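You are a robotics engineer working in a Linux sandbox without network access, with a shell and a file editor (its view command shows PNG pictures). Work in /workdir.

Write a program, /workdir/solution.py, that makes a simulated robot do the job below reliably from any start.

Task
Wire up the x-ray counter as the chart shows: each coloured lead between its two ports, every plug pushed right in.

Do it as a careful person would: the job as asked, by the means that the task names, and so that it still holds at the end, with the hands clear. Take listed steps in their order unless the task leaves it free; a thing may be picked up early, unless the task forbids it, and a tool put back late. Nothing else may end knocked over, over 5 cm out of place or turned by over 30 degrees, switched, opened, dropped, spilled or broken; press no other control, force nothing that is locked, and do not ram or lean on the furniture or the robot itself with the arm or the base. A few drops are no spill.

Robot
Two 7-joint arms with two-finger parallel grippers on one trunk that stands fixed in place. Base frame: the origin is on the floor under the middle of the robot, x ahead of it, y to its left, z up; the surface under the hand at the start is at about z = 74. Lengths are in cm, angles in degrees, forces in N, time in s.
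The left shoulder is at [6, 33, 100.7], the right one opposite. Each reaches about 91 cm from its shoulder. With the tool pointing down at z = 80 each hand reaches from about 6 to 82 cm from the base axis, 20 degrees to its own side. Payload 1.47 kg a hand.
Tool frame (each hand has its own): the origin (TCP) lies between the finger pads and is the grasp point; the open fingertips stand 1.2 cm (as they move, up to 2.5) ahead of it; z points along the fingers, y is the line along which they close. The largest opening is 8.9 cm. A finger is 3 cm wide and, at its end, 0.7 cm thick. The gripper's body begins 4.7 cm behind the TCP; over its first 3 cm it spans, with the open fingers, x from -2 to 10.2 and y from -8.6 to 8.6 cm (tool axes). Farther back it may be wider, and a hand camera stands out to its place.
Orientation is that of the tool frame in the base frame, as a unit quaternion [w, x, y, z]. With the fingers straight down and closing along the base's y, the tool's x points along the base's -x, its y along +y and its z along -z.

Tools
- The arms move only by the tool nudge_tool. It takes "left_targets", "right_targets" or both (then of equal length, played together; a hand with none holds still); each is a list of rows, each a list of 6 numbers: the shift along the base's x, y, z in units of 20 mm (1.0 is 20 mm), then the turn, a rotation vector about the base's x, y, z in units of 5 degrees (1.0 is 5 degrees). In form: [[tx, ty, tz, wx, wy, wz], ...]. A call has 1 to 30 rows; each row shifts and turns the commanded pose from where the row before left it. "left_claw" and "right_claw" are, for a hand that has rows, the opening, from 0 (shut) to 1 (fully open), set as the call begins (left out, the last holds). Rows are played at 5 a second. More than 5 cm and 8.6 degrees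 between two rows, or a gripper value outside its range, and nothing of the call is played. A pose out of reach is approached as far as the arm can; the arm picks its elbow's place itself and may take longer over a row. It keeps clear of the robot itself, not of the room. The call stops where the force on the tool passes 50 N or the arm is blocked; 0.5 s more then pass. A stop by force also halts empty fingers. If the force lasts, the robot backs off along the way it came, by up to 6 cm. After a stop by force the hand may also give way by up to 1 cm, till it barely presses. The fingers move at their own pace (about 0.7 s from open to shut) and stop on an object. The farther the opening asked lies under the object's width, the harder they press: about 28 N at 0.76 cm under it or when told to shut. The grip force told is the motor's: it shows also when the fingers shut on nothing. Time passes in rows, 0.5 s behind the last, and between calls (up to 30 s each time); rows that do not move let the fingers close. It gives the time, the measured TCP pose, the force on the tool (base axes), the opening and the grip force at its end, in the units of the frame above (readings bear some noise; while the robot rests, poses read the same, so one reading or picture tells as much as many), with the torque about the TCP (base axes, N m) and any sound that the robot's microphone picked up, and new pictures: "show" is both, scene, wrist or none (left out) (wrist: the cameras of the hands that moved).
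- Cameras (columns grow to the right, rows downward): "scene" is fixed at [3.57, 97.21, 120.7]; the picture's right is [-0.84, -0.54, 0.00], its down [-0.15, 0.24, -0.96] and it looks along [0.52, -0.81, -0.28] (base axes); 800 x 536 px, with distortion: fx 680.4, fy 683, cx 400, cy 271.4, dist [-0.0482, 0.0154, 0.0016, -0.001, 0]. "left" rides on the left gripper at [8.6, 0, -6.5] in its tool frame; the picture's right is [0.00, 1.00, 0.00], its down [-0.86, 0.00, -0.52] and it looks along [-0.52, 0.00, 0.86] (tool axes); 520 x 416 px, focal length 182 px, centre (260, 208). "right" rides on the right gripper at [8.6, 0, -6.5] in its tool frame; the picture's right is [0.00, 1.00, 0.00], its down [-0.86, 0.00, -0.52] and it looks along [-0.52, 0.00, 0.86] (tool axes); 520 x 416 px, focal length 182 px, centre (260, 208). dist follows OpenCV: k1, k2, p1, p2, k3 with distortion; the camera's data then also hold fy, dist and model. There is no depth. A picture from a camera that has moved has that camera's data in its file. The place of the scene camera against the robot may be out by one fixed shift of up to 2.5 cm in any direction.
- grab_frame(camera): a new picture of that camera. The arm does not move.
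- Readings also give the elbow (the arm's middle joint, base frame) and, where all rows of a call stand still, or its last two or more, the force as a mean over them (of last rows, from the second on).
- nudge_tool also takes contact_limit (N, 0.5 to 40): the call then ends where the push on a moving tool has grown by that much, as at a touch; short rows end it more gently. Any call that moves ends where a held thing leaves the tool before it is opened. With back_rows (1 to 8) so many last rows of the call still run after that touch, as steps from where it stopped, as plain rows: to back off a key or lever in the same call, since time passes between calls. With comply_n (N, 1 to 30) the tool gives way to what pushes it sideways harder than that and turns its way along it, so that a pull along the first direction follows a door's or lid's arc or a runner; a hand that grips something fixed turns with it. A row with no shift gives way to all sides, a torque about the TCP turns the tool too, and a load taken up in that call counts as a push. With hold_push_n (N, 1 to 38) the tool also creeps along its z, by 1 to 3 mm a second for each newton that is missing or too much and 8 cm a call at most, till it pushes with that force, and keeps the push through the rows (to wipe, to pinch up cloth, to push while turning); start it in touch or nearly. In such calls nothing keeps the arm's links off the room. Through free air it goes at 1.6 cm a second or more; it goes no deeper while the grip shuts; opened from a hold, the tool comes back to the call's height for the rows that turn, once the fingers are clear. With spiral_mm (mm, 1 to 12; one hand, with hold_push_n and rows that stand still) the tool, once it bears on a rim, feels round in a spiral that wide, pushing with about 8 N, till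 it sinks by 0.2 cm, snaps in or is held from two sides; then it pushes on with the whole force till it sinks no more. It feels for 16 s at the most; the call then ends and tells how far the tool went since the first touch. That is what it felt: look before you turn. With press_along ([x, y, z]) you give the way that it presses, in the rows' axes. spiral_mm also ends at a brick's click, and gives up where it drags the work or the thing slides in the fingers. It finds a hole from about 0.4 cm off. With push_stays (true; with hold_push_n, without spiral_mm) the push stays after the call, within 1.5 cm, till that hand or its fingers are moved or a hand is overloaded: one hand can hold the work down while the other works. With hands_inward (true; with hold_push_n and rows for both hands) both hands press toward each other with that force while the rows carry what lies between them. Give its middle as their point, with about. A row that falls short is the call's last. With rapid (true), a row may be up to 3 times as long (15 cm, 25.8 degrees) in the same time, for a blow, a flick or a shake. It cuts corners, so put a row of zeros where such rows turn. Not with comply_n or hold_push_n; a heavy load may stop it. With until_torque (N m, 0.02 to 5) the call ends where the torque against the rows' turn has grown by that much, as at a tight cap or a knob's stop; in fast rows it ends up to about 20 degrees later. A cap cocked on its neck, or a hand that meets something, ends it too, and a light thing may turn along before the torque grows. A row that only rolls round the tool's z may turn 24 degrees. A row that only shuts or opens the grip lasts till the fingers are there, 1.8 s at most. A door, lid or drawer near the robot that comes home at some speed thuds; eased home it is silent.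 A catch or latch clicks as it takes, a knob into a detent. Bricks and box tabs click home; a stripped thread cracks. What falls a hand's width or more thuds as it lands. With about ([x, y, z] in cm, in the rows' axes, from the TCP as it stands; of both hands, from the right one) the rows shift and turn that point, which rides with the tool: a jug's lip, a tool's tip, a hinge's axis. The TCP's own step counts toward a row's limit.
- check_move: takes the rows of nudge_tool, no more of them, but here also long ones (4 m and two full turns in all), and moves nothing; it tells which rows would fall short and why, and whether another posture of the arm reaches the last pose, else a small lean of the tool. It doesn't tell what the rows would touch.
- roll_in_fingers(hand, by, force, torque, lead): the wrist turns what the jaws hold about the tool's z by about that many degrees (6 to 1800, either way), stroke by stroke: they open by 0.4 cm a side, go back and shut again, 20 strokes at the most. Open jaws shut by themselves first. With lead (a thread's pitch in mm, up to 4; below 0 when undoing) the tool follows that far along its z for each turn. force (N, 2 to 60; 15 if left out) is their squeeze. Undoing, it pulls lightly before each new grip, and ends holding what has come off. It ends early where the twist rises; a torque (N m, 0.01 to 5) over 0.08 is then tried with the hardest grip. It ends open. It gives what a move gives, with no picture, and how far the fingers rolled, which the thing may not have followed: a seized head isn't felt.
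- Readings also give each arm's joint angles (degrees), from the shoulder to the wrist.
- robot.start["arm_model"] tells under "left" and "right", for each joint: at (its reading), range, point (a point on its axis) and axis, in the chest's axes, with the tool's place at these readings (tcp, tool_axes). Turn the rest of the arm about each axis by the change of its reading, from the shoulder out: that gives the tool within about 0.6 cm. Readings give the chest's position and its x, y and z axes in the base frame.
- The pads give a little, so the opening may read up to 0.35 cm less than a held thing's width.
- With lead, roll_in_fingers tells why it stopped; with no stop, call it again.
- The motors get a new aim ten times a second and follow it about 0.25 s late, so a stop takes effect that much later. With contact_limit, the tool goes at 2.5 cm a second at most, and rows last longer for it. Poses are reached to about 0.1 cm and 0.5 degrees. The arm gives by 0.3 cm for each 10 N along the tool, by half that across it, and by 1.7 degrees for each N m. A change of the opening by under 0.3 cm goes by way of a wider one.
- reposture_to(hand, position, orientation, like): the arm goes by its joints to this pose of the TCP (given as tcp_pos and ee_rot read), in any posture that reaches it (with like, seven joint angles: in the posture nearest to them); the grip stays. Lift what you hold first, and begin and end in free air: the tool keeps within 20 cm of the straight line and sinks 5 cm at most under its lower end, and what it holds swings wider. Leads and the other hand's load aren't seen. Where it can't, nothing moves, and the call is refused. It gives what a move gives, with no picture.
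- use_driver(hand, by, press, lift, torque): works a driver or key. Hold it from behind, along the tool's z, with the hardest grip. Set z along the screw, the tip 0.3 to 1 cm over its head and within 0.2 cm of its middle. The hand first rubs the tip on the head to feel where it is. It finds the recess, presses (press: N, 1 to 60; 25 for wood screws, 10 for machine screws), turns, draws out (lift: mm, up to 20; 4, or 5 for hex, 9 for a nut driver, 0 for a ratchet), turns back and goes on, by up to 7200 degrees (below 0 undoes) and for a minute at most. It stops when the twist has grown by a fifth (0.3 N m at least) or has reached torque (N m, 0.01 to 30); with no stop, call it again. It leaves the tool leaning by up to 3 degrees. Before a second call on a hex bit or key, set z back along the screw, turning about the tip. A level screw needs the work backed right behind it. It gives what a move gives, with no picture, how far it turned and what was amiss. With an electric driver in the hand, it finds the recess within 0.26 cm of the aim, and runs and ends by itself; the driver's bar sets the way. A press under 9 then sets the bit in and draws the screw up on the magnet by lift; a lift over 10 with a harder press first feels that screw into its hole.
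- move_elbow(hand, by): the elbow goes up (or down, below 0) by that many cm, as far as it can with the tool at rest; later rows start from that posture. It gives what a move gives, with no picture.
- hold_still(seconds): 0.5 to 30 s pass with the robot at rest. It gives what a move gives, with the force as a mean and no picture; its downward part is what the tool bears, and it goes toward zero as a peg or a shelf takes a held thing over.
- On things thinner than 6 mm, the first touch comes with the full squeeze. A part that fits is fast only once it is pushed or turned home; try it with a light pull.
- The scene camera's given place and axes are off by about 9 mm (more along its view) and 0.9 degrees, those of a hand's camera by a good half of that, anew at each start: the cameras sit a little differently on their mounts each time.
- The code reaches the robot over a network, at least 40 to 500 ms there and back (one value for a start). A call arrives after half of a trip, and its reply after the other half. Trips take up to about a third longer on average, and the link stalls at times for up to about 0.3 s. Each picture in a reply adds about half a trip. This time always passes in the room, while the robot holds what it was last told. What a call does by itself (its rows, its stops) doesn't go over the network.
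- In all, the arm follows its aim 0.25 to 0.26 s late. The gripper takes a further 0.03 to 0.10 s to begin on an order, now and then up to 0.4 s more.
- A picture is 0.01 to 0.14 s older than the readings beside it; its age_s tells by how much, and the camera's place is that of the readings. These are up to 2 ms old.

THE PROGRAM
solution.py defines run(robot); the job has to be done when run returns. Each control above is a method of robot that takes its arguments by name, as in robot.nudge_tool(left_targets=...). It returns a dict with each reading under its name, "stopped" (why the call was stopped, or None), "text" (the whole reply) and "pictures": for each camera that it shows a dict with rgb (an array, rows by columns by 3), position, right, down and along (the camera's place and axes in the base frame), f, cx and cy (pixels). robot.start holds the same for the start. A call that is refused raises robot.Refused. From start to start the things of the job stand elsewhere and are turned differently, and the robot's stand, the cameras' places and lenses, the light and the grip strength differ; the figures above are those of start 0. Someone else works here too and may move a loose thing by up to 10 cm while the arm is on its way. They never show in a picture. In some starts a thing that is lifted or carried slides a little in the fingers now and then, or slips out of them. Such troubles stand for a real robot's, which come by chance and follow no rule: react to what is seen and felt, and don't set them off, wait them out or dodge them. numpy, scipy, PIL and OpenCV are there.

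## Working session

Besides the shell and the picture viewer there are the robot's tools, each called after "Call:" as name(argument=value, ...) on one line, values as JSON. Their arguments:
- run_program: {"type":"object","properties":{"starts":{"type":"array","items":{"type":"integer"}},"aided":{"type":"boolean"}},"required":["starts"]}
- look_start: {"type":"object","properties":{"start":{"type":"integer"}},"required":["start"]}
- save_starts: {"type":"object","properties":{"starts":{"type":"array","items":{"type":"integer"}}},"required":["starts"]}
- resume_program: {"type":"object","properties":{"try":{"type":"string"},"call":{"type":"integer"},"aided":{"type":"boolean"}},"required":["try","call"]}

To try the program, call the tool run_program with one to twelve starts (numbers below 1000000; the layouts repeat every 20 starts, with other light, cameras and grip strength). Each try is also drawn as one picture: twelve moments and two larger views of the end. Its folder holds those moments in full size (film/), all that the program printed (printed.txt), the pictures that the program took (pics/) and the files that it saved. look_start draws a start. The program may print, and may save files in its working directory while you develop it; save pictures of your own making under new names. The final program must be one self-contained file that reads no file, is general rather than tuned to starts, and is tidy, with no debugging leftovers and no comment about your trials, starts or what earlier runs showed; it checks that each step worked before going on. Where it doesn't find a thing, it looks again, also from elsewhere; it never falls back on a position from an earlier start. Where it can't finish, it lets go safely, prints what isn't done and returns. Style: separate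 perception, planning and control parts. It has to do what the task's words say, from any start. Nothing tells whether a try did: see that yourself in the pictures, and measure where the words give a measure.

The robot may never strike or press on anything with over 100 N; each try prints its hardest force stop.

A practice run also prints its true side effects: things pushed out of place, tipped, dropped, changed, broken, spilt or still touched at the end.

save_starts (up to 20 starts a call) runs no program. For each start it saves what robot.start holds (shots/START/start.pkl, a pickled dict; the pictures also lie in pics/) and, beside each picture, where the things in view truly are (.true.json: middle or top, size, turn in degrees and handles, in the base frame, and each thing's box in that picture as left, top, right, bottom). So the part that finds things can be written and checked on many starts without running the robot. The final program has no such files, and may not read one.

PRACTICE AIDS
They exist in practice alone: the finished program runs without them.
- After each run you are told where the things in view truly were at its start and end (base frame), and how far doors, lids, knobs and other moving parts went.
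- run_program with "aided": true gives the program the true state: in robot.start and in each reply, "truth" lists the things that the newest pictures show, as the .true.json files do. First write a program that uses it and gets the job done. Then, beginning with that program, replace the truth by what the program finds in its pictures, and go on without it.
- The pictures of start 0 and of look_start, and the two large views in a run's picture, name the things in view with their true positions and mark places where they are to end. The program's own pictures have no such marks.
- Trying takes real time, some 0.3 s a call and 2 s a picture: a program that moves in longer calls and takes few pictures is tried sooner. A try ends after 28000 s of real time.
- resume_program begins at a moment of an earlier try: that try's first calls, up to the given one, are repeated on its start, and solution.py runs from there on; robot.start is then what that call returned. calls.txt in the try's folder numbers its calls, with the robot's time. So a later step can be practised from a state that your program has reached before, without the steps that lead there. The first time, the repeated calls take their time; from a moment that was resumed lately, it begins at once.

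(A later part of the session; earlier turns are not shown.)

```bash
cd /workdir; cat dev/e3.py; cut -c1-220 runs/004_start3/printed.txt | head -70; python - <<'E'
import pickle,sys,numpy as np
sys.path.insert(0,'dev')
from base import *
for s in [4,13]:
 for h in ['left','right']:
  for i in range(7):
    d=pickle.load(open(f'runs/007_start{s}/{h}{i}.pkl','rb'))
    p=d['pictures'][h]; C=np.array([p['right'],p['down'],p['along']]).T
    a=np.radians(31.12); Cn=np.array([[0,1,0],[-np.cos(a),0,-np.sin(a)],[-np.sin(a),0,np.cos(a)]]).T
    R=C@Cn.T
    print(np.round(p['position']-d[h+'_tcp_pos']-R@[8.6,0,-6.5],3),end=' ')
  print()
E
```

```text
def run(robot):
    b=Bot(robot)
    bx,by=46.5,2.0
    H='left'
    b.hold(H)
    def tr():
        o=robot.grab_frame(camera=H); t=truth(o,'blue plug')[0]; print('   TRUTH',t['centre'],t['tilt'],t['foot_top_z'])
    b.go('right',[40,-19,90],toolR(0,0),claw=1)
    b.go('right',[44,-15,85],toolR(-25,0,45))
    R=toolR(0,15)
    q=np.array([bx+3.0-2.55,by-2.65,79.5+2.24])
    fine(b,H,q+[-1.4,0,0],R); tr(); b.pic('right','r0')
    b.nudge(H,[[0]*6]*10,hold_push_n=10,press_along=[1,0,0]); tr(); b.pic('right','r1')
    b.nudge(H,[[0]*6]*10,hold_push_n=15,press_along=[1,0,0]); tr(); b.pic('right','r2')
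    b.nudge(H,[[0]*6]*10,hold_push_n=20,press_along=[1,0,0]); tr(); b.pic('right','r3')
    b.nudge(H,[[0]*6]*10,hold_push_n=28,press_along=[1,0,0]); tr(); b.pic('right','r4')
    for i in range(16):
        b.nudge(H,[[-0.1,0,0,0,0,0]]+[[0]*6]*2)
        if i%3==2: tr()
    b.pic('right','r5')
hold left t 66.9 p [43.63, 9.36, 82.14] F [-3.6, 1.7, 2.8] M [-0.14, -0.24, 0.01] w 1.37 28.1 q [-15.1  -2.8  63.2]
 right t 68.8 p [40.04, -19.13, 89.79] F [0.6, -0.2, 0.1] M [0.0, 0.03, 0.01] w 8.88 0.0 q [0.1 0.1 0.3]
     >> ['stops so far: 2, the hardest at 50 N']
 right t 71.1 p [43.81, -15.43, 85.54] F [0.3, 0.5, 0.4] M [-0.03, 0.05, -0.02] w 8.88 0.1 q [ -0.8  40.9 -23.1]
     >> ['the right forearm leant on something, up to 60 N', 'hardest press of base, trunk or arm so far: 56 N', 'stops so far: 3, the hardest at 50 N', 'stopped in row 8 (right hand): the arm was blocked (forearm on som
 left t 72.1 p [43.79, 9.28, 82.23] F [-0.9, 0.3, -0.1] M [-0.01, -0.1, -0.02] w 1.37 28.0 q [-15.2  -3.   60.3]
     >> ['the right forearm leant on something, up to 38 N', 'hardest press of base, trunk or arm so far: 56 N', 'stops so far: 4, the hardest at 50 N', 'stopped in row 2 (left hand): the force on the tool passed its lim
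 left t 73.1 p [43.87, 9.11, 82.12] F [-0.1, 0.4, 0.2] M [0.01, -0.02, -0.01] w 1.37 28.0 q [-15.   -3.4  58.3]
     >> ['the right forearm leant on something, up to 26 N', 'hardest press of base, trunk or arm so far: 56 N', 'stops so far: 5, the hardest at 50 N', 'stopped in row 2 (left hand): the force on the tool passed its lim
 left t 75.8 p [45.6, -0.62, 81.76] F [0.1, -0.2, 0.4] M [0.01, -0.01, 0.03] w 1.37 28.0 q [-15.2  -0.3   0.3]
     >> ['the right forearm leant on something, up to 22 N', 'hardest press of base, trunk or arm so far: 56 N', 'stops so far: 5, the hardest at 50 N']
 left t 77.2 p [45.45, -0.66, 81.76] F [0.8, -0.6, 0.0] M [-0.01, 0.01, 0.02] w 1.37 27.6 q [-14.9   0.1  -0.1]
     >> ['the right forearm leant on something, up to 19 N', 'hardest press of base, trunk or arm so far: 56 N', 'stops so far: 5, the hardest at 50 N']
 left t 78.5 p [45.61, -0.72, 81.79] F [-0.3, 0.6, -0.6] M [0.01, 0.0, 0.01] w 1.37 27.7 q [-14.9   0.1  -0.1]
     >> ['the right forearm leant on something, up to 19 N', 'hardest press of base, trunk or arm so far: 56 N', 'stops so far: 5, the hardest at 50 N']
   TRUTH [46.7, -0.7, 79.6] 90 [78.8, 80.3]
 left t 81.8 p [46.11, -0.72, 81.73] F [-10.1, 1.8, 4.2] M [0.03, 0.06, 0.06] w 1.37 27.2 q [-14.5   0.3  -0.3]
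     >> ['the right forearm leant on something, up to 19 N', 'hardest press of base, trunk or arm so far: 56 N', 'stops so far: 5, the hardest at 50 N']
   TRUTH [47.2, -0.7, 79.5] 92 [78.7, 80.4]
 left t 85.1 p [46.17, -0.74, 81.72] F [-15.6, 3.8, 6.8] M [0.08, 0.12, 0.11] w 1.37 28.1 q [-14.2   0.5  -0.3]
     >> ['the right forearm leant on something, up to 15 N', 'hardest press of base, trunk or arm so far: 56 N', 'stops so far: 5, the hardest at 50 N']
   TRUTH [47.2, -0.7, 79.5] 92 [78.6, 80.4]
 left t 88.5 p [46.63, -0.7, 81.68] F [-16.7, 5.7, 5.5] M [0.11, 0.16, 0.18] w 1.36 28.0 q [-14.1   0.6  -0.2]
     >> ['the right forearm leant on something, up to 13 N', 'hardest press of base, trunk or arm so far: 56 N', 'stops so far: 5, the hardest at 50 N']
   TRUTH [47.6, -0.7, 79.5] 97 [78.5, 80.6]
 left t 91.8 p [47.05, -0.68, 81.71] F [-27.6, 8.9, 7.2] M [-0.47, -0.72, 0.04] w 1.36 28.0 q [-14.6   0.7  -0.4]
     >> ['the right forearm leant on something, up to 11 N', 'heard: snap', 'hardest press of base, trunk or arm so far: 56 N', 'stops so far: 5, the hardest at 50 N']
   TRUTH [48.0, -0.7, 79.6] 97 [78.5, 80.6]
 left t 93.7 p [47.11, -0.69, 81.74] F [-22.6, 5.3, 8.8] M [0.37, 0.26, 0.16] w 1.4 27.8 q [-14.4   0.5  -0.1]
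     >> ['the right forearm leant on something, up to 21 N', 'hardest press of base, trunk or arm so far: 56 N', 'stops so far: 5, the hardest at 50 N']
 left t 95.0 p [47.12, -0.68, 81.74] F [-19.4, 4.9, 7.0] M [-0.03, -0.05, 0.07] w 1.4 27.4 q [-14.4   0.4  -0.1]
     >> ['the right forearm leant on something, up to 14 N', 'hardest press of base, trunk or arm so far: 56 N', 'stops so far: 5, the hardest at 50 N']
 left t 96.3 p [47.12, -0.69, 81.74] F [-15.6, 5.6, 7.0] M [0.18, 0.15, 0.09] w 1.4 28.0 q [-14.4   0.2   0. ]
     >> ['the right forearm leant on something, up to 16 N', 'hardest press of base, trunk or arm so far: 56 N', 'stops so far: 5, the hardest at 50 N']
   TRUTH [48.0, -0.7, 79.6] 96 [78.6, 80.6]
 left t 97.9 p [47.12, -0.68, 81.74] F [-12.5, 5.0, 6.8] M [0.11, 0.2, 0.08] w 1.4 27.8 q [-14.4   0.1   0.2]
     >> ['the right forearm leant on something, up to 16 N', 'hardest press of base, trunk or arm so far: 56 N', 'stops so far: 5, the hardest at 50 N']
 left t 99.2 p [47.12, -0.68, 81.73] F [-8.3, 3.8, 5.3] M [0.11, 0.16, 0.09] w 1.4 28.0 q [-14.6  -0.    0.3]
     >> ['the right forearm leant on something, up to 17 N', 'hardest press of base, trunk or arm so far: 56 N', 'stops so far: 5, the hardest at 50 N']
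 left t 100.5 p [47.11, -0.67, 81.72] F [-2.3, 2.2, 3.0] M [0.06, 0.11, 0.02] w 1.4 27.9 q [-14.8  -0.1   0.2]
     >> ['the right forearm leant on something, up to 21 N', 'hardest press of base, trunk or arm so far: 56 N', 'stops so far: 5, the hardest at 50 N']
   TRUTH [48.0, -0.7, 79.6] 96 [78.5, 80.6]
 left t 102.1 p [47.1, -0.67, 81.72] F [3.0, 0.0, -0.7] M [0.0, 0.07, 0.03] w 1.4 27.8 q [-14.9  -0.1   0.2]
     >> ['the right forearm leant on something, up to 23 N', 'hardest press of base, trunk or arm so far: 56 N', 'stops so far: 5, the hardest at 50 N']
 left t 103.4 p [47.08, -0.66, 81.71] F [5.0, -0.4, -1.8] M [0.01, 0.0, -0.01] w 1.36 27.9 q [-15.1  -0.3   0.2]
     >> ['the right forearm leant on something, up to 24 N', 'hardest press of base, trunk or arm so far: 56 N', 'stops so far: 5, the hardest at 50 N']
 left t 104.7 p [47.06, -0.65, 81.71] F [11.3, -2.8, -3.7] M [-0.01, -0.02, -0.09] w 1.4 27.7 q [-15.4  -0.5   0.2]
     >> ['the right forearm leant on something, up to 27 N', 'hardest press of base, trunk or arm so far: 56 N', 'stops so far: 5, the hardest at 50 N']
   TRUTH [48.0, -0.7, 79.6] 97 [78.5, 80.6]
 left t 106.3 p [47.0, -0.65, 81.71] F [11.7, -2.7, -4.2] M [-0.05, -0.11, -0.08] w 1.4 28.3 q [-15.5  -0.5   0.3]
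     >> ['the right forearm leant on something, up to 27 N', 'hardest press of base, trunk or arm so far: 56 N', 'stops so far: 5, the hardest at 50 N']
 left t 107.6 p [46.74, -0.63, 81.71] F [10.9, -1.1, -3.6] M [-0.01, -0.07, -0.07] w 1.4 27.8 q [-15.4  -0.5   0.3]
     >> ['the right forearm leant on something, up to 27 N', 'hardest press of base, trunk or arm so far: 56 N', 'stops so far: 5, the hardest at 50 N']
 left t 108.9 p [45.99, -0.66, 81.73] F [0.3, -0.6, -0.4] M [0.0, 0.01, -0.04] w 1.4 28.1 q [-15.1  -0.2   0.1]
     >> ['the right forearm leant on something, up to 26 N', 'heard: pop', 'hardest press of base, trunk or arm so far: 56 N', 'stops so far: 5, the hardest at 50 N']
   TRUTH [46.9, -0.7, 79.6] 95 [78.6, 80.6]
 left t 110.6 p [45.77, -0.72, 81.71] F [0.8, 0.9, -0.6] M [-0.02, -0.03, 0.03] w 1.4 28.3 q [-15.1  -0.2   0.1]
     >> ['the right forearm leant on something, up to 22 N', 'hardest press of base, trunk or arm so far: 56 N', 'stops so far: 5, the hardest at 50 N']
 left t 111.9 p [45.6, -0.79, 81.73] F [0.9, 0.2, -0.1] M [0.03, -0.01, -0.02] w 1.4 27.8 q [-15.1  -0.2   0.1]
     >> ['the right forearm leant on something, up to 22 N', 'hardest press of base, trunk or arm so far: 56 N', 'stops so far: 5, the hardest at 50 N']
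 left t 113.2 p [45.44, -0.77, 81.76] F [0.9, -0.2, -0.2] M [-0.01, 0.01, -0.03] w 1.4 27.1 q [-15.1  -0.2   0.1]
     >> ['the right forearm leant on something, up to 22 N', 'hardest press of base, trunk or arm so far: 56 N', 'stops so far: 5, the hardest at 50 N']
   TRUTH [46.4, -0.8, 79.6] 95 [78.6, 80.6]
 left t 114.8 p [45.19, -0.77, 81.75] F [-0.2, 0.4, 0.0] M [0.01, -0.04, 0.0] w 1.4 27.9 q [-15.1  -0.2   0.1]
     >> ['the right forearm leant on something, up to 22 N', 'hardest press of base, trunk or arm so far: 56 N', 'stops so far: 5, the hardest at 50 N']
[-0.011 -0.084 -0.125] [ 0.002 -0.068 -0.178] [ 0.003 -0.101 -0.167] [-0.048 -0.078 -0.142] [ 0.028 -0.128 -0.124] [-0.018 -0.089 -0.135] [ 0.02  -0.085 -0.131] 
[ 0.086 -0.046 -0.046] [ 0.098 -0.058 -0.048] [ 0.099 -0.015 -0.02 ] [ 0.089 -0.011 -0.028] [0.08  0.002 0.004] [ 0.099 -0.009 -0.019] [ 0.089 -0.002 -0.05 ] 
[ 0.036 -0.017 -0.127] [ 0.043 -0.005 -0.124] [ 0.015 -0.016 -0.106] [ 0.007  0.006 -0.083] [ 0.032 -0.032 -0.109] [ 0.073 -0.045 -0.092] [ 0.042 -0.026 -0.127] 
[ 0.036  0.079 -0.036] [ 0.034  0.07  -0.072] [ 0.028  0.1   -0.04 ] [ 0.033  0.091 -0.02 ] [ 0.041  0.121 -0.014] [ 0.055  0.088 -0.031] [ 0.06   0.088 -0.044] 
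```

```bash
cd /workdir; cat dev/e5.py; cut -c1-200 runs/006_start3/printed.txt | head -90
```

```text
def run(robot):
    b=Bot(robot)
    bx,by=46.5,2.0
    H='left'
    b.go('right',[36,-30,105],toolR(0,0))
    # box test
    R=toolR(0,0)
    b.go(H,[bx+3-4.6,by+0,86],R,claw=0.16)
    b.nudge(H,[[0,0,-0.1,0,0,0]]*28,contact_limit=4)
    b.go(H,[bx+3-9,by+0,88],R,claw=0.3)
    def tr(name):
        o=robot.grab_frame(camera=H); t=max(truth(o,name),key=lambda t:t['centre'][2]); print('   TRUTH',t['centre'],t['tilt'])
    for name,u,shv,pin,sv in [('yellow plug',-10.5,16.8,1.0,-6.85),('red plug',-6.8,28.8,3.0,18.7)]:
        tilt=15
        R=toolR(90,tilt)
        p=np.array([bx+u,by+shv-2.45,74.8+2.83+0.08])
        b.go(H,[bx-10,by+15,88],toolR(45,15),claw=0.3)
        b.go(H,p+[0,0,5],R)
        b.go(H,p+[0,0,0.8],R); fine(b,H,p+[0,0,0.8],R,0.08,2)
        b.go(H,p,R,step=1.5,contact_limit=5)
        b.nudge(H,[[0]*6]*5,claw=0)
        p1,R1=b.pose(H)
        fwd=by+shv-p1[1]; dz=p1[2]-75.5
        print('grip',fwd,dz)
        b.go(H,p+[0,0,5],R,step=1.5)
        R=toolR(0,tilt)
        q=np.array([bx+3.0-fwd,by+sv,79.8+dz])
        b.go(H,[bx-8,(p[1]+q[1])/2,q[2]+1],toolR(45,tilt),step=2)
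        b.go(H,q+[-5,0,0],R,step=2)
        for off,mode in [((0,0),'push'),((0,0),'comply'),((0.15,0),'spiral'),((0,0.15),'comply'),((0.3,0),'spiral'),((0,-0.3),'spiral')]:
            print('=====',name,off,mode)
            t=q+[-pin-0.4,off[0],off[1]]
            fine(b,H,t,R,0.06,3); tr(name)
            if mode=='push': b.nudge(H,[[0]*6]*25,hold_push_n=24,press_along=[1,0,0])
            if mode=='comply': b.nudge(H,[[0]*6]*25,hold_push_n=24,press_along=[1,0,0],comply_n=2)
            if mode=='spiral': b.nudge(H,[[0]*6]*25,hold_push_n=24,press_along=[1,0,0],spiral_mm=4)
            tr(name)
            snapped='snap' in b.last['text']
            if snapped:
                b.nudge(H,[[-0.1,0,0,0,0,0]]*2+[[0]*6])
                b.nudge(H,[[0]*6]*3,claw=0.3); tr(name)
                fine(b,H,q,R,0.06,2)
                b.nudge(H,[[0]*6]*4,claw=0)
            b.go(H,b.pose(H)[0]+[-pin-1.2,0,0],R,step=0.4)
        b.go(H,q+[-pin-0.4,0,0],R)
        b.nudge(H,[[0]*6]*25,hold_push_n=24,press_along=[1,0,0],spiral_mm=4)
        b.nudge(H,[[0]*6]*3,claw=0.3)
        b.go(H,b.pose(H)[0]+[-1.2,0,4],R,step=1); tr(name); b.pic(H,name[0])
 right t 2.3 p [35.81, -29.94, 105.01] F [0.0, 0.6, -0.1] M [0.02, -0.01, -0.01] w 8.88 0.1 q [ 0.  0. -0.]
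 left t 5.4 p [44.85, 2.02, 86.26] F [0.5, 0.0, -0.1] M [0.0, -0.02, -0.01] w 1.45 0.1 q [ 0.1  0.  -0. ]
 left t 9.9 p [44.83, 2.0, 82.64] F [-0.2, -0.3, -0.3] M [0.01, -0.06, 0.01] w 1.45 0.0 q [ 0.  0. -0.]
     >> ["stopped in row 19 (left hand): the force on the tool changed by as much as was asked; the commanded pose now lies on the row's line, as far along as the tool got"]
 left t 11.6 p [40.45, 2.01, 88.29] F [-0.8, -0.2, -0.1] M [-0.04, -0.01, 0.01] w 2.64 0.1 q [ 0.  0. -0.]
 left t 14.1 p [36.47, 17.19, 87.75] F [0.0, 0.2, 0.6] M [0.0, 0.0, 0.01] w 2.64 0.1 q [-15.1  -0.2  44.9]
 left t 16.6 p [36.15, 16.23, 82.41] F [-0.6, 0.9, -0.4] M [-0.01, 0.0, 0.01] w 2.64 0.0 q [-14.9   0.1  89.8]
 left t 18.1 p [36.11, 16.29, 78.61] F [0.0, 0.3, 0.3] M [0.01, 0.0, -0.04] w 2.64 0.1 q [-15.    0.1  90.3]
 left t 19.4 p [35.97, 16.3, 78.53] F [-1.3, -0.7, 0.0] M [0.03, -0.03, 0.03] w 2.64 0.0 q [-14.9   0.1  89.8]
 left t 21.1 p [35.91, 16.4, 77.75] F [-0.4, 0.3, 0.1] M [-0.01, 0.0, 0.0] w 2.64 0.0 q [-15.2  -0.2  90. ]
 left t 23.1 p [35.91, 16.4, 77.76] F [-0.2, -0.5, 0.5] M [0.0, 0.01, -0.02] w 1.39 27.9 q [-15.2  -0.2  90. ]
grip 2.400000000000002 2.260000000000005
 left t 25.2 p [36.06, 16.37, 82.74] F [0.1, 0.5, -0.2] M [-0.01, 0.01, 0.01] w 1.39 27.9 q [-14.9   0.1  89.8]
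 left t 27.7 p [38.3, 5.82, 83.15] F [0.5, 0.8, -0.3] M [0.01, -0.03, -0.03] w 1.39 27.5 q [-15.1  -0.3  45.3]
 left t 30.2 p [42.12, -5.13, 82.04] F [-0.2, -0.6, -0.4] M [0.06, 0.0, 0.0] w 1.39 27.7 q [-15.2   0.2   0.1]
===== yellow plug (0, 0) push
 left t 31.5 p [45.74, -4.72, 82.11] F [0.1, 0.2, -0.5] M [0.02, -0.07, -0.03] w 1.39 27.8 q [-14.8  -0.    0.1]
 left t 32.8 p [45.71, -4.82, 82.03] F [0.1, -0.4, -0.2] M [0.02, -0.01, -0.01] w 1.39 27.6 q [-14.8   0.   -0. ]
   TRUTH [46.6, -4.8, 79.8] 89
 left t 39.0 p [47.47, -4.89, 81.96] F [-23.9, 7.7, 7.7] M [0.17, 0.37, 0.26] w 1.39 27.7 q [-13.7   0.7  -0.4]
     >> ['heard: snap']
   TRUTH [48.0, -4.9, 79.7] 91
 left t 40.5 p [47.46, -4.88, 81.95] F [-17.5, 6.3, 5.0] M [0.15, 0.29, 0.14] w 1.39 28.1 q [-13.9   0.5  -0.5]
 left t 42.9 p [47.46, -4.87, 81.96] F [-0.8, -0.7, -0.6] M [-0.01, 0.03, 0.0] w 2.7 0.1 q [-13.8   0.5  -0.5]
   TRUTH [48.0, -4.8, 79.8] 91
 left t 44.5 p [47.41, -4.92, 81.89] F [-9.2, 0.8, -0.2] M [0.03, 0.17, -0.04] w 2.7 0.1 q [-15.7  -0.2   0.1]
 left t 45.8 p [47.42, -4.84, 82.11] F [-2.6, 0.1, -2.2] M [-0.04, 0.13, 0.03] w 2.7 0.1 q [-15.3  -0.3  -0. ]
 left t 47.7 p [47.42, -4.79, 82.22] F [-6.3, 2.6, 0.9] M [0.07, 0.14, 0.05] w 1.39 27.5 q [-15.1   0.   -0.1]
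 left t 50.2 p [45.48, -4.83, 82.38] F [0.4, 0.7, -0.3] M [0.0, 0.01, 0.02] w 1.39 27.6 q [-15.5  -0.2   0.1]
     >> ['heard: pop']
===== yellow plug (0, 0) comply
 left t 51.5 p [45.78, -4.79, 82.05] F [0.0, -0.1, -0.6] M [0.01, -0.01, 0.02] w 1.39 27.9 q [-14.8  -0.1   0.1]
 left t 52.9 p [45.62, -4.83, 82.02] F [-0.9, 0.1, 0.1] M [0.0, 0.01, -0.03] w 1.39 28.7 q [-15.2   0.2   0.1]
 left t 54.1 p [45.77, -4.83, 82.02] F [-0.3, 0.6, -0.3] M [0.01, -0.01, -0.01] w 1.39 28.1 q [-14.8  -0.1   0.1]
   TRUTH [46.3, -4.8, 79.5] 84
 left t 60.1 p [47.56, -5.04, 82.18] F [-25.8, 0.3, 2.1] M [-0.14, -0.01, 0.22] w 1.35 27.2 q [-10.8   0.2   1.7]
   TRUTH [47.2, -5.1, 79.7] 75
 left t 63.0 p [47.0, -4.56, 82.54] F [0.2, 0.0, -0.9] M [0.01, 0.02, -0.02] w 1.38 27.5 q [-15.7  -0.6   0.3]
===== yellow plug (0.15, 0) spiral
 left t 64.3 p [45.68, -4.71, 82.04] F [-0.1, -0.4, -0.3] M [-0.03, -0.02, -0.02] w 1.38 27.5 q [-15.1   0.2   0.1]
   TRUTH [45.5, -4.7, 79.5] 75
 left t 78.3 p [47.5, -3.72, 82.15] F [-6.4, 0.1, -4.3] M [-0.06, 0.19, 0.08] w 1.38 28.1 q [-14.4   4.6   0. ]
     >> ['the left tool went since the first touch: [0.06, 1.03, 0.24]']
   TRUTH [47.2, -3.5, 79.7] 72
 left t 81.1 p [45.94, -3.73, 82.47] F [0.5, 0.7, 0.7] M [0.01, 0.01, 0.0] w 1.38 28.1 q [-15.7  -0.3  -0. ]
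===== yellow plug (0, 0.15) comply
 left t 82.5 p [45.66, -4.7, 82.21] F [0.3, -0.4, -0.9] M [0.02, -0.03, 0.0] w 1.38 27.7 q [-15.1  -0.2   0.1]
 left t 83.8 p [45.8, -4.96, 82.21] F [-0.8, 0.0, 0.5] M [0.03, 0.04, 0.0] w 1.38 27.9 q [-14.8   0.1   0. ]
 left t 85.1 p [45.56, -4.83, 82.3] F [-0.5, 0.1, 0.0] M [0.02, 0.0, -0.01] w 1.38 27.9 q [-14.7   0.1   0. ]
   TRUTH [45.3, -4.8, 79.8] 72
 left t 91.1 p [47.59, -4.93, 82.29] F [-24.7, -1.1, 0.3] M [0.02, 0.07, 0.05] w 1.38 27.7 q [-12.2   0.5   0.6]
   TRUTH [47.2, -4.9, 79.8] 69
 left t 93.9 p [46.98, -4.46, 82.65] F [-0.3, -0.2, 0.8] M [-0.01, -0.02, -0.04] w 1.38 27.9 q [-16.   -0.1   0.8]
===== yellow plug (0.3, 0) spiral
 left t 95.3 p [45.66, -4.51, 82.15] F [0.5, 0.7, 0.3] M [-0.04, 0.0, -0.02] w 1.38 28.2 q [-14.9   0.   -0. ]
 left t 96.6 p [45.68, -4.53, 82.02] F [-0.6, 0.7, -0.5] M [-0.02, 0.01, 0.03] w 1.38 28.1 q [-14.9   0.   -0. ]
   TRUTH [45.4, -4.5, 79.5] 72
 left t 107.2 p [47.5, -5.24, 82.55] F [-7.8, -2.2, 0.9] M [-0.03, 0.12, 0.0] w 1.38 27.7 q [-14.6   1.4  -0.2]
     >> ['the left tool went since the first touch: [0.01, -0.67, 0.59]']
   TRUTH [47.2, -5.2, 80.1] 72
 left t 110.0 p [45.81, -5.06, 82.69] F [0.7, 0.5, -0.6] M [0.0, -0.01, 0.02] w 1.38 27.6 q [-15.6  -0.1   0.2]
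===== yellow plug (0, -0.3) spiral
 left t 111.3 p [45.75, -4.77, 81.72] F [-0.9, -0.3, 0.1] M [0.02, -0.01, -0.02] w 1.38 27.4 q [-14.8   0.1  -0.2]
 left t 112.6 p [45.68, -4.86, 81.74] F [-0.8, 0.9, -0.2] M [0.02, -0.01, 0.0] w 1.38 27.7 q [-14.9   0.1   0.4]
 left t 114.0 p [45.68, -4.85, 81.73] F [0.0, 0.1, 0.9] M [0.02, -0.01, 0.0] w 1.38 28.3 q [-14.9   0.1  -0.2]
   TRUTH [45.4, -4.8, 79.2] 72
 left t 130.4 p [47.54, -4.26, 82.45] F [-8.8, 7.6, -3.0] M [0.2, 0.23, 0.07] w 1.38 28.2 q [-13.9   0.4   0.2]
     >> ['the left tool went since the first touch: [0.06, 0.59, 0.67]']
   TRUTH [47.2, -4.3, 80.0] 71
 left t 133.2 p [45.88, -4.86, 83.22] F [-0.4, 0.3, -0.7] M [0.0, 0.02, 0.02] w 1.38 28.1 q [-16.1  -0.9  -0.2]
 left t 134.8 p [45.71, -4.8, 81.97] F [-0.3, -0.1, -0.1] M [0.02, 0.03, -0.04] w 1.38 27.6 q [-15.1  -0.4  -0.3]
 left t 151.3 p [47.55, -5.49, 82.67] F [-4.2, -2.9, -1.5] M [-0.1, 0.09, -0.07] w 1.38 27.8 q [-14.9   0.5  -0.5]
     >> ['the left tool went since the first touch: [0.01, -0.58, 0.73]']
 left t 153.3 p [47.54, -5.49, 82.67] F [-0.7, -0.9, -0.2] M [0.03, 0.0, 0.0] w 2.66 0.0 q [-14.8   0.5  -0.5]
 left t 155.6 p [46.51, -5.26, 86.73] F [-2.2, -0.8, -2.0] M [-0.08, 0.1, 0.03] w 2.63 0.1 q [-14.8  -0.1   0.5]
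   TRUTH [47.7, -4.0, 75.5] 89
 left t 158.9 p [36.55, 17.04, 87.88] F [0.2, -0.1, 0.5] M [-0.05, 0.01, -0.01] w 2.7 0.0 q [-15.5   0.3  44.9]
 left t 161.4 p [39.82, 28.17, 82.84] F [-0.1, -0.7, -0.5] M [0.03, 0.01, 0.02] w 2.7 0.0 q [-14.9  -0.1  90. ]
 left t 163.1 p [39.6, 28.39, 78.36] F [0.4, -0.7, 0.1] M [0.0, -0.01, -0.03] w 2.7 0.1 q [-14.9   0.1  90. ]
 left t 164.4 p [39.76, 28.35, 78.58] F [0.5, 0.2, -0.3] M [-0.02, -0.03, 0.01] w 2.7 0.1 q [-14.9  -0.1  90. ]
 left t 165.8 p [39.76, 28.35, 78.58] F [0.3, 0.3, 1.0] M [0.0, -0.01, 0.0] w 2.7 0.1 q [-14.9  -0.1  90. ]
 left t 167.4 p [39.64, 28.32, 77.75] F [-0.5, -0.2, 0.0] M [0.02, 0.03, 0.0] w 2.7 0.1 q [-15.6  -0.1  89.9]
 left t 169.5 p [39.65, 28.31, 77.76] F [0.5, -0.8, 0.5] M [0.02, 0.0, 0.0] w 1.36 27.7 q [-15.6  -0.1  89.9]
grip 2.490000000000002 2.260000000000005
 left t 171.7 p [39.67, 28.53, 82.74] F [0.4, 0.0, -0.4] M [0.01, -0.01, -0.01] w 1.36 27.8 q [-14.7   0.1  90.1]
 left t 174.2 p [38.48, 24.43, 83.03] F [0.3, 0.0, 0.2] M [-0.02, 0.0, 0.01] w 1.41 27.8 q [-15.2   0.1  45.1]
 left t 176.7 p [42.08, 20.75, 82.15] F [0.9, 0.2, 0.3] M [0.01, 0.0, 0.01] w 1.41 27.8 q [-14.8   0.   -0. ]
===== red plug (0, 0) push
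 left t 178.0 p [43.48, 20.71, 82.09] F [0.0, -0.6, 0.6] M [0.03, -0.03, 0.0] w 1.41 28.0 q [-14.8   0.   -0. ]
 left t 179.3 p [43.7, 20.65, 82.04] F [0.2, -0.7, 0.0] M [0.01, -0.01, 0.01] w 1.41 28.1 q [-15.3  -0.1  -0. ]
```

```bash
cd /workdir; mkdir -p src; cat > src/a_geometry.py <<'E'
"""Wires up the x-ray counter: each coloured lead between the two ports that the chart joins.

Lengths are in cm, angles in degrees, forces in N. The file has four parts: the sizes of the
equipment and some geometry, perception, planning, and control.
"""
import itertools
from dataclasses import dataclass, field, replace

import cv2
import numpy as np
from scipy import ndimage
from scipy.optimize import least_squares
from scipy.spatial.transform import Rotation

# ----------------------------------------------------------------------------------------------
# Equipment and geometry
# ----------------------------------------------------------------------------------------------

HANDS = ("left", "right")
COLOURS = ("red", "green", "blue", "yellow")

TABLE_Z = 74.0
BOARD_THICKNESS = 0.8

# Each unit has a frame at the middle of its front panel's foot: x into the panel, y to the left.
# The ports are listed from left to right, as on the chart, with their unit and their y.
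PORTS = {
    "DETECTOR SIGNAL": ("detector", 2.3),
    "DETECTOR HV": ("detector", -2.3),
    "HV SUPPLY OUT": ("crate", 12.75),
    "ANALYSER IN": ("crate", 6.35),
    "ANALYSER OUT": ("crate", 2.15),
    "AMPLIFIER IN": ("crate", -2.15),
    "AMPLIFIER OUT": ("crate", -6.35),
    "COUNTER IN": ("crate", -10.65),
    "COUNTER GATE": ("crate", -14.85),
}
PORT_HEIGHT = 5.0
BOARD_X, BOARD_Y = (-21.5, 15.5), (-28.0, 46.0)  # in the crate's frame

# A plug has its origin on its axis at the shoulder, which meets the panel when it is right in.
PLUG_RADIUS = 0.7
COLLAR_END, BARREL_END, BOOT_END = 0.8, 2.8, 4.0  # distances behind the shoulder
BOOT_RADII = (0.4, 0.28)
CABLE_RADIUS = 0.225
PIN_LENGTH = {"red": 3.0, "green": 1.0, "blue": 1.0, "yellow": 1.0}

UP = np.array([0.0, 0.0, 1.0])


def turn(axis, angle):
    return Rotation.from_euler(axis, angle, degrees=True).as_matrix()


def wrap(angle):
    return (angle + 180.0) % 360.0 - 180.0


def unit(vector):
    return vector / np.linalg.norm(vector, axis=-1, keepdims=True)


def bearing(vector):
    return float(np.degrees(np.arctan2(vector[1], vector[0])))


def attitude(yaw, pitch=0.0, roll=0.0):
    """Axes of a thing whose x points along `yaw`, nose up by `pitch`, rolled about the level."""
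    return turn("z", yaw) @ turn("x", roll) @ turn("y", -pitch)


def tool_attitude(yaw, tilt=0.0, roll=0.0):
    """Fingers down and leaning toward `yaw` by `tilt`, with the hand camera behind them."""
    return attitude(yaw, tilt, roll) @ np.diag([-1.0, 1.0, -1.0])


@dataclass(frozen=True)
class Pose:
    """A frame: its origin and its axes (as columns) in the frame that holds it."""
    p: np.ndarray
    R: np.ndarray

    def to_outer(self, points):
        return np.asarray(points, float) @ self.R.T + self.p

    def to_local(self, points):
        return (np.asarray(points, float) - self.p) @ self.R

    def __matmul__(self, other):
        return Pose(self.to_outer(other.p), self.R @ other.R)

    def inverse(self):
        return Pose(-self.p @ self.R, self.R.T)

    def shifted(self, shift):
        return Pose(self.p + shift, self.R)

    @property
    def axis(self):
        return self.R[:, 0]

    @property
    def yaw(self):
        return bearing(self.axis)

    @property
    def pitch(self):
        return float(np.degrees(np.arcsin(np.clip(self.axis[2], -1.0, 1.0))))


def level_pose(x, y, z, yaw):
    return Pose(np.array([x, y, z], float), turn("z", yaw))


def port_in_unit(port):
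    return np.array([0.0, PORTS[port][1], PORT_HEIGHT])


def ports_of(name):
    return [port for port, (owner, _) in PORTS.items() if owner == name]


@dataclass
class Rig:
    """Where the crate and the detector stand."""
    units: dict

    @property
    def crate(self):
        return self.units["crate"]

    @property
    def board_z(self):
        return self.crate.p[2]

    def port(self, port):
        """The pose of a plug that is right in this port."""
        owner = self.units[PORTS[port][0]]
        return Pose(owner.to_outer(port_in_unit(port)), owner.R)

    def floor_z(self, point):
        x, y, _ = self.crate.to_local(point)
        on_board = BOARD_X[0] < x < BOARD_X[1] and BOARD_Y[0] < y < BOARD_Y[1]
        return self.board_z - (0.0 if on_board else BOARD_THICKNESS)
E
cat > src/b_sockets.py <<'E'


# ----------------------------------------------------------------------------------------------
# Perception: cameras
# ----------------------------------------------------------------------------------------------

def tool_pose(reply, hand):
    w, x, y, z = reply[hand + "_ee_rot"]
    return Pose(np.array(reply[hand + "_tcp_pos"], float),
                Rotation.from_quat([x, y, z, w]).as_matrix())


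def camera_pose(picture):
    axes = np.array([picture["right"], picture["down"], picture["along"]], float).T
    return Pose(np.array(picture["position"], float), Rotation.from_matrix(axes).as_matrix())


def small_pose(values):
    return Pose(np.array(values[:3]), Rotation.from_rotvec(values[3:], degrees=True).as_matrix())


class Eye:
    """A hand camera: its given place on the hand, and how far it truly sits from that."""

    def __init__(self, reply, hand):
        self.hand = hand
        self.mount = tool_pose(reply, hand).inverse() @ camera_pose(reply["pictures"][hand])
        self.error = np.zeros(6)


class View:
    """One picture of a hand camera, with the tool's pose at that moment."""

    def __init__(self, eye, reply):
        picture = reply["pictures"][eye.hand]
        self.eye = eye
        self.rgb = np.asarray(picture["rgb"])[:, :, :3].astype(np.float32)
        self.grey = self.rgb.mean(axis=2)
        self.f = float(picture["f"])
        self.centre = np.array([picture["cx"], picture["cy"]]) - 0.5
        self.tool = Pose(tool_pose(reply, eye.hand).p, camera_pose(picture).R @ eye.mount.R.T)
        self.opening = float(reply[eye.hand + "_gripper_width"])

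    def camera(self, error=None):
        return self.tool @ self.eye.mount @ small_pose(self.eye.error if error is None else error)

    def project(self, points, camera=None):
        """Pixels of base-frame points; those behind the camera land far outside the picture."""
        local = (camera or self.camera()).to_local(points)
        depth = local[..., 2:]
        pixels = local[..., :2] / np.maximum(depth, 0.5) * self.f + self.centre
        return np.where(depth > 0.5, pixels, -1e4)

    def rays(self, pixels):
        flat = (np.asarray(pixels, float) - self.centre) / self.f
        return np.concatenate([flat, np.ones_like(flat[..., :1])], axis=-1) @ self.camera().R.T

    def on_level(self, pixels, z):
        """Where the pixels' rays meet the height z, and the depth there."""
        rays, origin = self.rays(pixels), self.camera().p
        depth = (z - origin[2]) / np.minimum(rays[..., 2], -1e-3)
        return origin + rays * depth[..., None], depth

    def in_picture(self, pixels, margin=0):
        rows, columns = self.grey.shape
        return ((pixels >= margin) & (pixels <= np.array([columns, rows]) - 1 - margin)).all(-1)

    def sample(self, image, points, outside=0.0):
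        """An image of this view's size, read at a grid of base-frame points."""
        pixels = self.project(points).astype(np.float32)
        return cv2.remap(image.astype(np.float32), pixels[..., 0], pixels[..., 1],
                         cv2.INTER_LINEAR, borderValue=outside)


# ----------------------------------------------------------------------------------------------
# Perception: board, sockets and calibration
# ----------------------------------------------------------------------------------------------

def find_board(views):
    """A rough pose of the crate, from the front and side edges of the dark, bluish board."""
    step = 0.5
    z = TABLE_Z + BOARD_THICKNESS
    depth, width = int(16 / step), int((BOARD_Y[1] - BOARD_Y[0]) / step)
    band = int(2 / step)
    template = np.full((depth + band, width + 2 * band), -1.0, np.float32)
    template[band:, band:-band] = 1.0
    template[2 * band:, 2 * band:-2 * band] = 0.0
    xs, ys = np.arange(0, 70, step), np.arange(-70, 75, step)
    grid = np.stack([*np.meshgrid(xs, ys, indexing="ij"), np.zeros((len(xs), len(ys)))], axis=-1)
    cues = []
    for view in views:
        log = np.log(cv2.GaussianBlur(view.rgb, (0, 0), 1.0) + 10.0)
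        cues.append(np.clip(log[..., 2] - log[..., 0], -0.3, 0.4))
    best = (-np.inf, None)
    for yaw in np.arange(-30.0, 30.1, 1.5):
        frame = level_pose(0, 0, z, yaw)
        score = 0.0
        for view, cue in zip(views, cues):
            top = view.sample(cue, frame.to_outer(grid), outside=float(np.median(cue)))
            score = score + cv2.matchTemplate(top, template - template.mean(), cv2.TM_CCORR)
        i, j = np.unravel_index(score.argmax(), score.shape)
        if score[i, j] > best[0]:
            corner = np.array([xs[i + band] - BOARD_X[0], ys[j + band] - BOARD_Y[0], 0.0])
            best = (score[i, j], Pose(frame.to_outer(corner), frame.R))
    return best[1]


SOCKET_STEP = 0.06


def socket_template(blur):
    """A dark hole in a light bush, inside a metal ring."""
    span = np.arange(-18, 19) * SOCKET_STEP
    radius = np.hypot(*np.meshgrid(span, span))
    shade = np.select([radius < 0.3, radius < 0.5, radius < 0.85], [0.15, 1.0, 0.7], 0.95)
    return cv2.GaussianBlur(shade.astype(np.float32), (0, 0), blur / SOCKET_STEP)


def peak_offset(before, at, after):
    return 0.5 * (before - after) / min(before - 2 * at + after, -1e-9)


def spot_sockets(view, panel, y_range, z_reach):
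    """Pixels and scores of whatever looks like a socket on a strip of the panel's plane."""
    ys = np.arange(y_range[0] - 1.2, y_range[1] + 1.2, SOCKET_STEP)
    zs = PORT_HEIGHT + np.arange(-z_reach - 1.2, z_reach + 1.2, SOCKET_STEP)
    y, z = np.meshgrid(ys, zs)
    points = panel.to_outer(np.stack([0 * y, y, z], axis=-1))
    strip = view.sample(view.grey, points)
    inside = view.in_picture(view.project(points), 5)
    distance = np.linalg.norm(points - view.camera().p, axis=-1).min()
    template = socket_template(max(0.06, 0.9 * distance / view.f))
    half = template.shape[0] // 2
    likeness = np.pad(cv2.matchTemplate(strip, template, cv2.TM_CCOEFF_NORMED), half)
    near, wide = (cv2.GaussianBlur(strip, (0, 0), s / SOCKET_STEP) for s in (0.14, 0.3))
    hole = (wide - near) / (wide + 10.0)
    likeness = ndimage.maximum_filter(likeness, 5)
    peaks = (hole == ndimage.maximum_filter(hole, 15)) & (hole > 0.015) & (likeness > 0.55) & inside
    found = []
    for i, j in zip(*np.nonzero(peaks)):
        place = [0.0, ys[j] + SOCKET_STEP * peak_offset(*hole[i, j - 1:j + 2]),
                 zs[i] + SOCKET_STEP * peak_offset(*hole[i - 1:i + 2, j])]
        found.append((view.project(panel.to_outer(place)), float(likeness[i, j])))
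    return found


def match_ports(view, name, guess, reach):
    """Finds a unit within `reach` of its guessed pose by the spacing of its sockets.

    Returns its pose and the pixel of each port that is seen, or None.
    """
    ports = ports_of(name)
    offsets = np.array([PORTS[port][1] for port in ports])
    spots = spot_sockets(view, guess, (offsets.min() - reach, offsets.max() + reach), reach)
    if len(spots) < 2:
        return None
    pixels, scores = np.array([s[0] for s in spots]), np.array([s[1] for s in spots])
    places = view.on_level(pixels, guess.p[2] + PORT_HEIGHT)[0]
    best = (0.0, None)
    for a, b in itertools.permutations(range(len(spots)), 2):
        yaw = bearing(places[a] - places[b]) - 90.0
        if abs(wrap(yaw - guess.yaw)) > 20.0:
            continue
        for m, n in itertools.combinations(range(len(ports)), 2):
            scale = np.linalg.norm(places[a] - places[b]) / (offsets[m] - offsets[n])
            if abs(scale - 1.0) > 0.07:
                continue
            left = (places[a] - places[b]) / (offsets[m] - offsets[n])
            origin = places[a] - offsets[m] * left
            away = np.linalg.norm((origin - guess.p)[:2])
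            misses = np.linalg.norm(origin + offsets[:, None, None] * left - places, axis=-1)
            seen = np.nonzero(misses.min(axis=1) < 0.45)[0]
            which = misses.argmin(axis=1)[seen]
            score = scores[which].sum() - 0.02 * away - misses[seen, which].mean()
            if away < reach + 1.0 and len(seen) >= min(5, len(ports)) and score > best[0]:
                best = (score, (level_pose(*origin[:2], guess.p[2], yaw),
                                {ports[k]: pixels[w] for k, w in zip(seen, which)}))
    return best[1]


def track_ports(view, rig, ports, reach):
    """The pixel of each of these ports that shows within `reach` of where it is expected."""
    sightings = {}
    for port in ports:
        pose, offset = rig.port(port), PORTS[port][1]
        if unit(pose.p - view.camera().p) @ pose.axis < 0.4:
            continue
        spots = spot_sockets(view, rig.units[PORTS[port][0]], (offset - reach, offset + reach), reach)
        if spots:
            sightings[port] = max(spots, key=lambda spot: spot[1])[0]
    return sightings


def calibrate(eye, rig, sightings):
    """Fits the camera's place on the hand and both units to sockets seen from several poses.

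    `sightings` lists (view, {port: pixel}). Returns the rig and the median miss in pixels.
    """
    def unpack(v):
        return Rig({"crate": level_pose(v[7], v[8], v[6], v[9]),
                    "detector": level_pose(v[10], v[11], v[6], v[12])})

    def misses(v):
        trial = unpack(v)
        return np.concatenate([
            (view.project([trial.port(port).p for port in seen], view.camera(v[:6]))
             - list(seen.values())).ravel() for view, seen in sightings if seen])

    def cost(v):
        priors = [v[:3] / 0.6, v[3:6] / 0.7, (v[6:] - first[6:]) / 5.0, [(v[12] - v[9]) / 3.0]]
        return np.concatenate([misses(v), 0.25 * np.concatenate(priors)])

    crate, detector = rig.crate, rig.units["detector"]
    first = np.r_[eye.error, rig.board_z, crate.p[:2], crate.yaw, detector.p[:2], detector.yaw]
    fit = least_squares(cost, first, loss="soft_l1", f_scale=0.4).x
    eye.error = fit[:6]
    return unpack(fit), float(np.median(np.abs(misses(fit))))
E
cat > tmp/t_sock.py <<'E'
import pickle,sys,json,time
src=''.join(open(f'src/{n}.py').read() for n in ['a_geometry','b_sockets'])
exec(src)
np.set_printoptions(precision=2,suppress=True,linewidth=200)
for s in range(20):
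    d=pickle.load(open(f'shots/{s}/start.pkl','rb'))
    views=[View(Eye(d,h),d) for h in HANDS]
    t=time.time(); c=find_board(views)
    T=json.load(open(f'shots/{s}/pics/000_left.true.json'))['things']
    cr=[t for t in T if t['name']=='module crate'][0]
    y=cr['yaw']%180-90
    print(s,c.to_outer([6.4,0,8])-cr['centre'],c.yaw,y,round(time.time()-t,2))
for s in [2,4,13,18]:
    d=pickle.load(open(f'shots/{s}/start.pkl','rb'))
    O,yaw=pickle.load(open(f'runs/007_start{s}/rig.pkl','rb'))
    for h in HANDS:
        eye=Eye(d,h); g=find_board([View(Eye(d,h),d) for h in HANDS])
        V=[View(eye,pickle.load(open(f'runs/007_start{s}/{h}{i}.pkl','rb'))) for i in range(4)]
        t=time.time()
        m=match_ports(V[0],'crate',g,4); 
        if m is None: print('no crate'); continue
        m2=match_ports(V[0],'detector',m[0]@level_pose(0,30,0,0),4)
        rig=Rig({'crate':m[0],'detector':m2[0] if m2 else m[0]@level_pose(0,30,0,0)})
        S=[(V[0],{**m[1],**(m2[1] if m2 else {})})]
        for v in V[1:]:
            S.append((v,track_ports(v,rig,PORTS,1.2)))
            rig,e=calibrate(eye,rig,S)
        S=[(v,track_ports(v,rig,PORTS,0.4)) for v in V]
        rig,e=calibrate(eye,rig,S)
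        print(s,h,[len(x[1]) for x in S],round(e,2),eye.error,rig.crate.p-O,round(rig.crate.yaw-yaw,2),rig.crate.to_local(rig.units['detector'].p),round(rig.units['detector'].yaw-yaw,2),round(time.time()-t,2))
        for v,seen in S: print('    ',np.array([v.project(rig.port(p).p)-seen[p] for p in seen]).T.round(1).tolist())
E
python tmp/t_sock.py
```

```text
0 [13.83  0.95  0.  ] 3.0000000000000004 1.0 0.95
1 [13.91  0.31  0.  ] 1.5000000000000002 0.0 0.82
2 [0.5 1.  0. ] 0.0 0.0 0.59
3 [13.69  0.82  0.  ] 1.5000000000000002 0.0 0.57
4 [13.5  0.   0. ] 0.0 0.0 0.61
5 [14.05  0.83  0.  ] 1.5000000000000002 0.0 0.73
6 [0. 0. 0.] 0.0 0.0 0.63
7 [13.94  2.74  0.  ] 4.5 3.0 0.61
8 [13.4   1.09  0.  ] 3.0000000000000004 2.0 0.76
9 [13.95  0.55  0.  ] 1.5000000000000002 1.0 0.63
10 [1.  0.5 0. ] 0.0 0.0 0.58
11 [13.7 -0.3  0. ] 0.0 0.0 0.58
12 [14.21 -0.3   0.  ] 1.5000000000000002 0.0 0.62
13 [0.5 0.5 0. ] 0.0 0.0 0.78
14 [13.81  0.19  0.  ] 1.5000000000000002 1.0 0.62
15 [ 30.64 -16.37   0.  ] 1.5000000000000002 0.0 0.66
16 [0. 0. 0.] 0.0 0.0 0.55
17 [13.5  0.5  0. ] 0.0 0.0 0.57
18 [14.32  0.7   0.  ] 1.5000000000000002 0.0 0.69
19 [13.55  0.82  0.  ] 1.5000000000000002 0.0 0.61
2 left [9, 9, 7, 8] 0.07 [-0.24 -0.3   0.17  0.22 -0.07 -0.72] [-0.05  0.05  0.03] -0.0 [-0.01 29.96  0.  ] -0.23 0.7
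     [[0.0, 0.0, 0.1, -0.0, -0.0, 0.0, -0.0, -0.0, 0.1], [-0.1, -0.1, -0.1, -0.1, -0.1, -0.1, -0.1, -0.1, -0.1]]
     [[-0.1, 0.0, 0.1, 0.0, -0.0, 0.0, 0.0, 0.1, -0.0], [-0.2, 0.2, 0.1, -0.1, -0.1, -0.0, 0.1, 0.0, 0.1]]
     [[0.0, 0.1, -0.0, -0.0, 0.1, -0.1, 0.1], [0.0, 0.1, 0.0, -0.0, 0.0, -0.0, 0.0]]
     [[0.1, -0.1, -0.1, -0.1, -0.0, -0.2, -0.2, 0.1], [0.2, -0.0, 0.0, 0.1, 0.0, 0.1, 0.1, -0.0]]
2 right [9, 9, 7, 7] 0.04 [-0.8   0.45  0.45  0.49 -0.16 -0.46] [-0.03 -0.01  0.01] -0.08 [-0.   29.96  0.  ] 0.02 0.62
     [[0.0, -0.1, 0.0, 0.0, 0.1, 0.1, 0.0, 0.0, 0.1], [0.1, 0.0, 0.0, -0.0, -0.1, -0.0, -0.0, -0.1, -0.2]]
     [[0.0, 0.0, 0.1, 0.0, 0.1, 0.0, 0.1, -0.1, -0.1], [-0.2, 0.3, -0.0, 0.0, 0.0, 0.0, -0.0, 0.1, 0.1]]
     [[-0.1, -0.0, -0.0, 0.1, 0.1, 0.1, 0.1], [-0.0, -0.0, -0.0, 0.0, -0.0, 0.0, 0.0]]
     [[0.0, -0.2, -0.1, -0.1, 0.0, -0.2, -0.1], [0.2, -0.0, 0.1, 0.0, -0.1, 0.0, 0.0]]
no crate
no crate
13 left [9, 9, 7, 8] 0.05 [ 0.25 -0.22  0.41  0.06 -0.06  0.34] [-0.04  0.05 -0.  ] -0.0 [-0.02 30.02  0.  ] 0.07 0.64
     [[-0.0, -0.1, -0.1, -0.1, -0.0, -0.0, 0.0, -0.0, -0.1], [0.1, 0.1, 0.1, 0.1, 0.1, 0.0, 0.0, 0.1, 0.1]]
     [[-0.1, -0.1, -0.1, -0.0, 0.0, 0.0, 0.1, 0.0, 0.1], [-0.0, -0.0, 0.1, 0.0, -0.1, -0.0, -0.1, -0.1, -0.0]]
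     [[0.1, 0.1, 0.1, 0.1, 0.1, 0.0, -0.1], [-0.0, -0.0, 0.1, 0.1, 0.0, -0.0, -0.1]]
     [[0.2, 0.1, -0.0, -0.0, 0.0, 0.0, -0.1, -0.0], [0.0, 0.0, 0.0, -0.0, -0.0, -0.1, -0.0, -0.1]]
13 right [9, 9, 7, 7] 0.06 [-0.28 -0.06 -0.13  0.36 -0.05 -0.5 ] [-0.06  0.06  0.03] 0.12 [-0.   29.98  0.  ] 0.36 0.42
     [[0.1, -0.1, -0.1, -0.0, -0.1, -0.1, -0.1, -0.2, -0.2], [-0.1, -0.0, -0.1, 0.0, -0.0, -0.0, -0.0, -0.0, 0.0]]
     [[-0.1, 0.0, -0.1, -0.1, -0.1, -0.1, -0.1, 0.1, 0.2], [-0.4, 0.5, 0.1, -0.0, -0.1, -0.1, -0.0, 0.0, -0.0]]
     [[0.1, -0.0, -0.0, -0.1, -0.1, -0.1, -0.1], [-0.0, -0.0, -0.0, 0.1, 0.0, 0.0, 0.0]]
     [[0.2, 0.2, 0.2, 0.1, 0.2, 0.1, 0.1], [0.0, 0.0, 0.0, 0.0, 0.0, 0.0, 0.1]]
no crate
no crate
```

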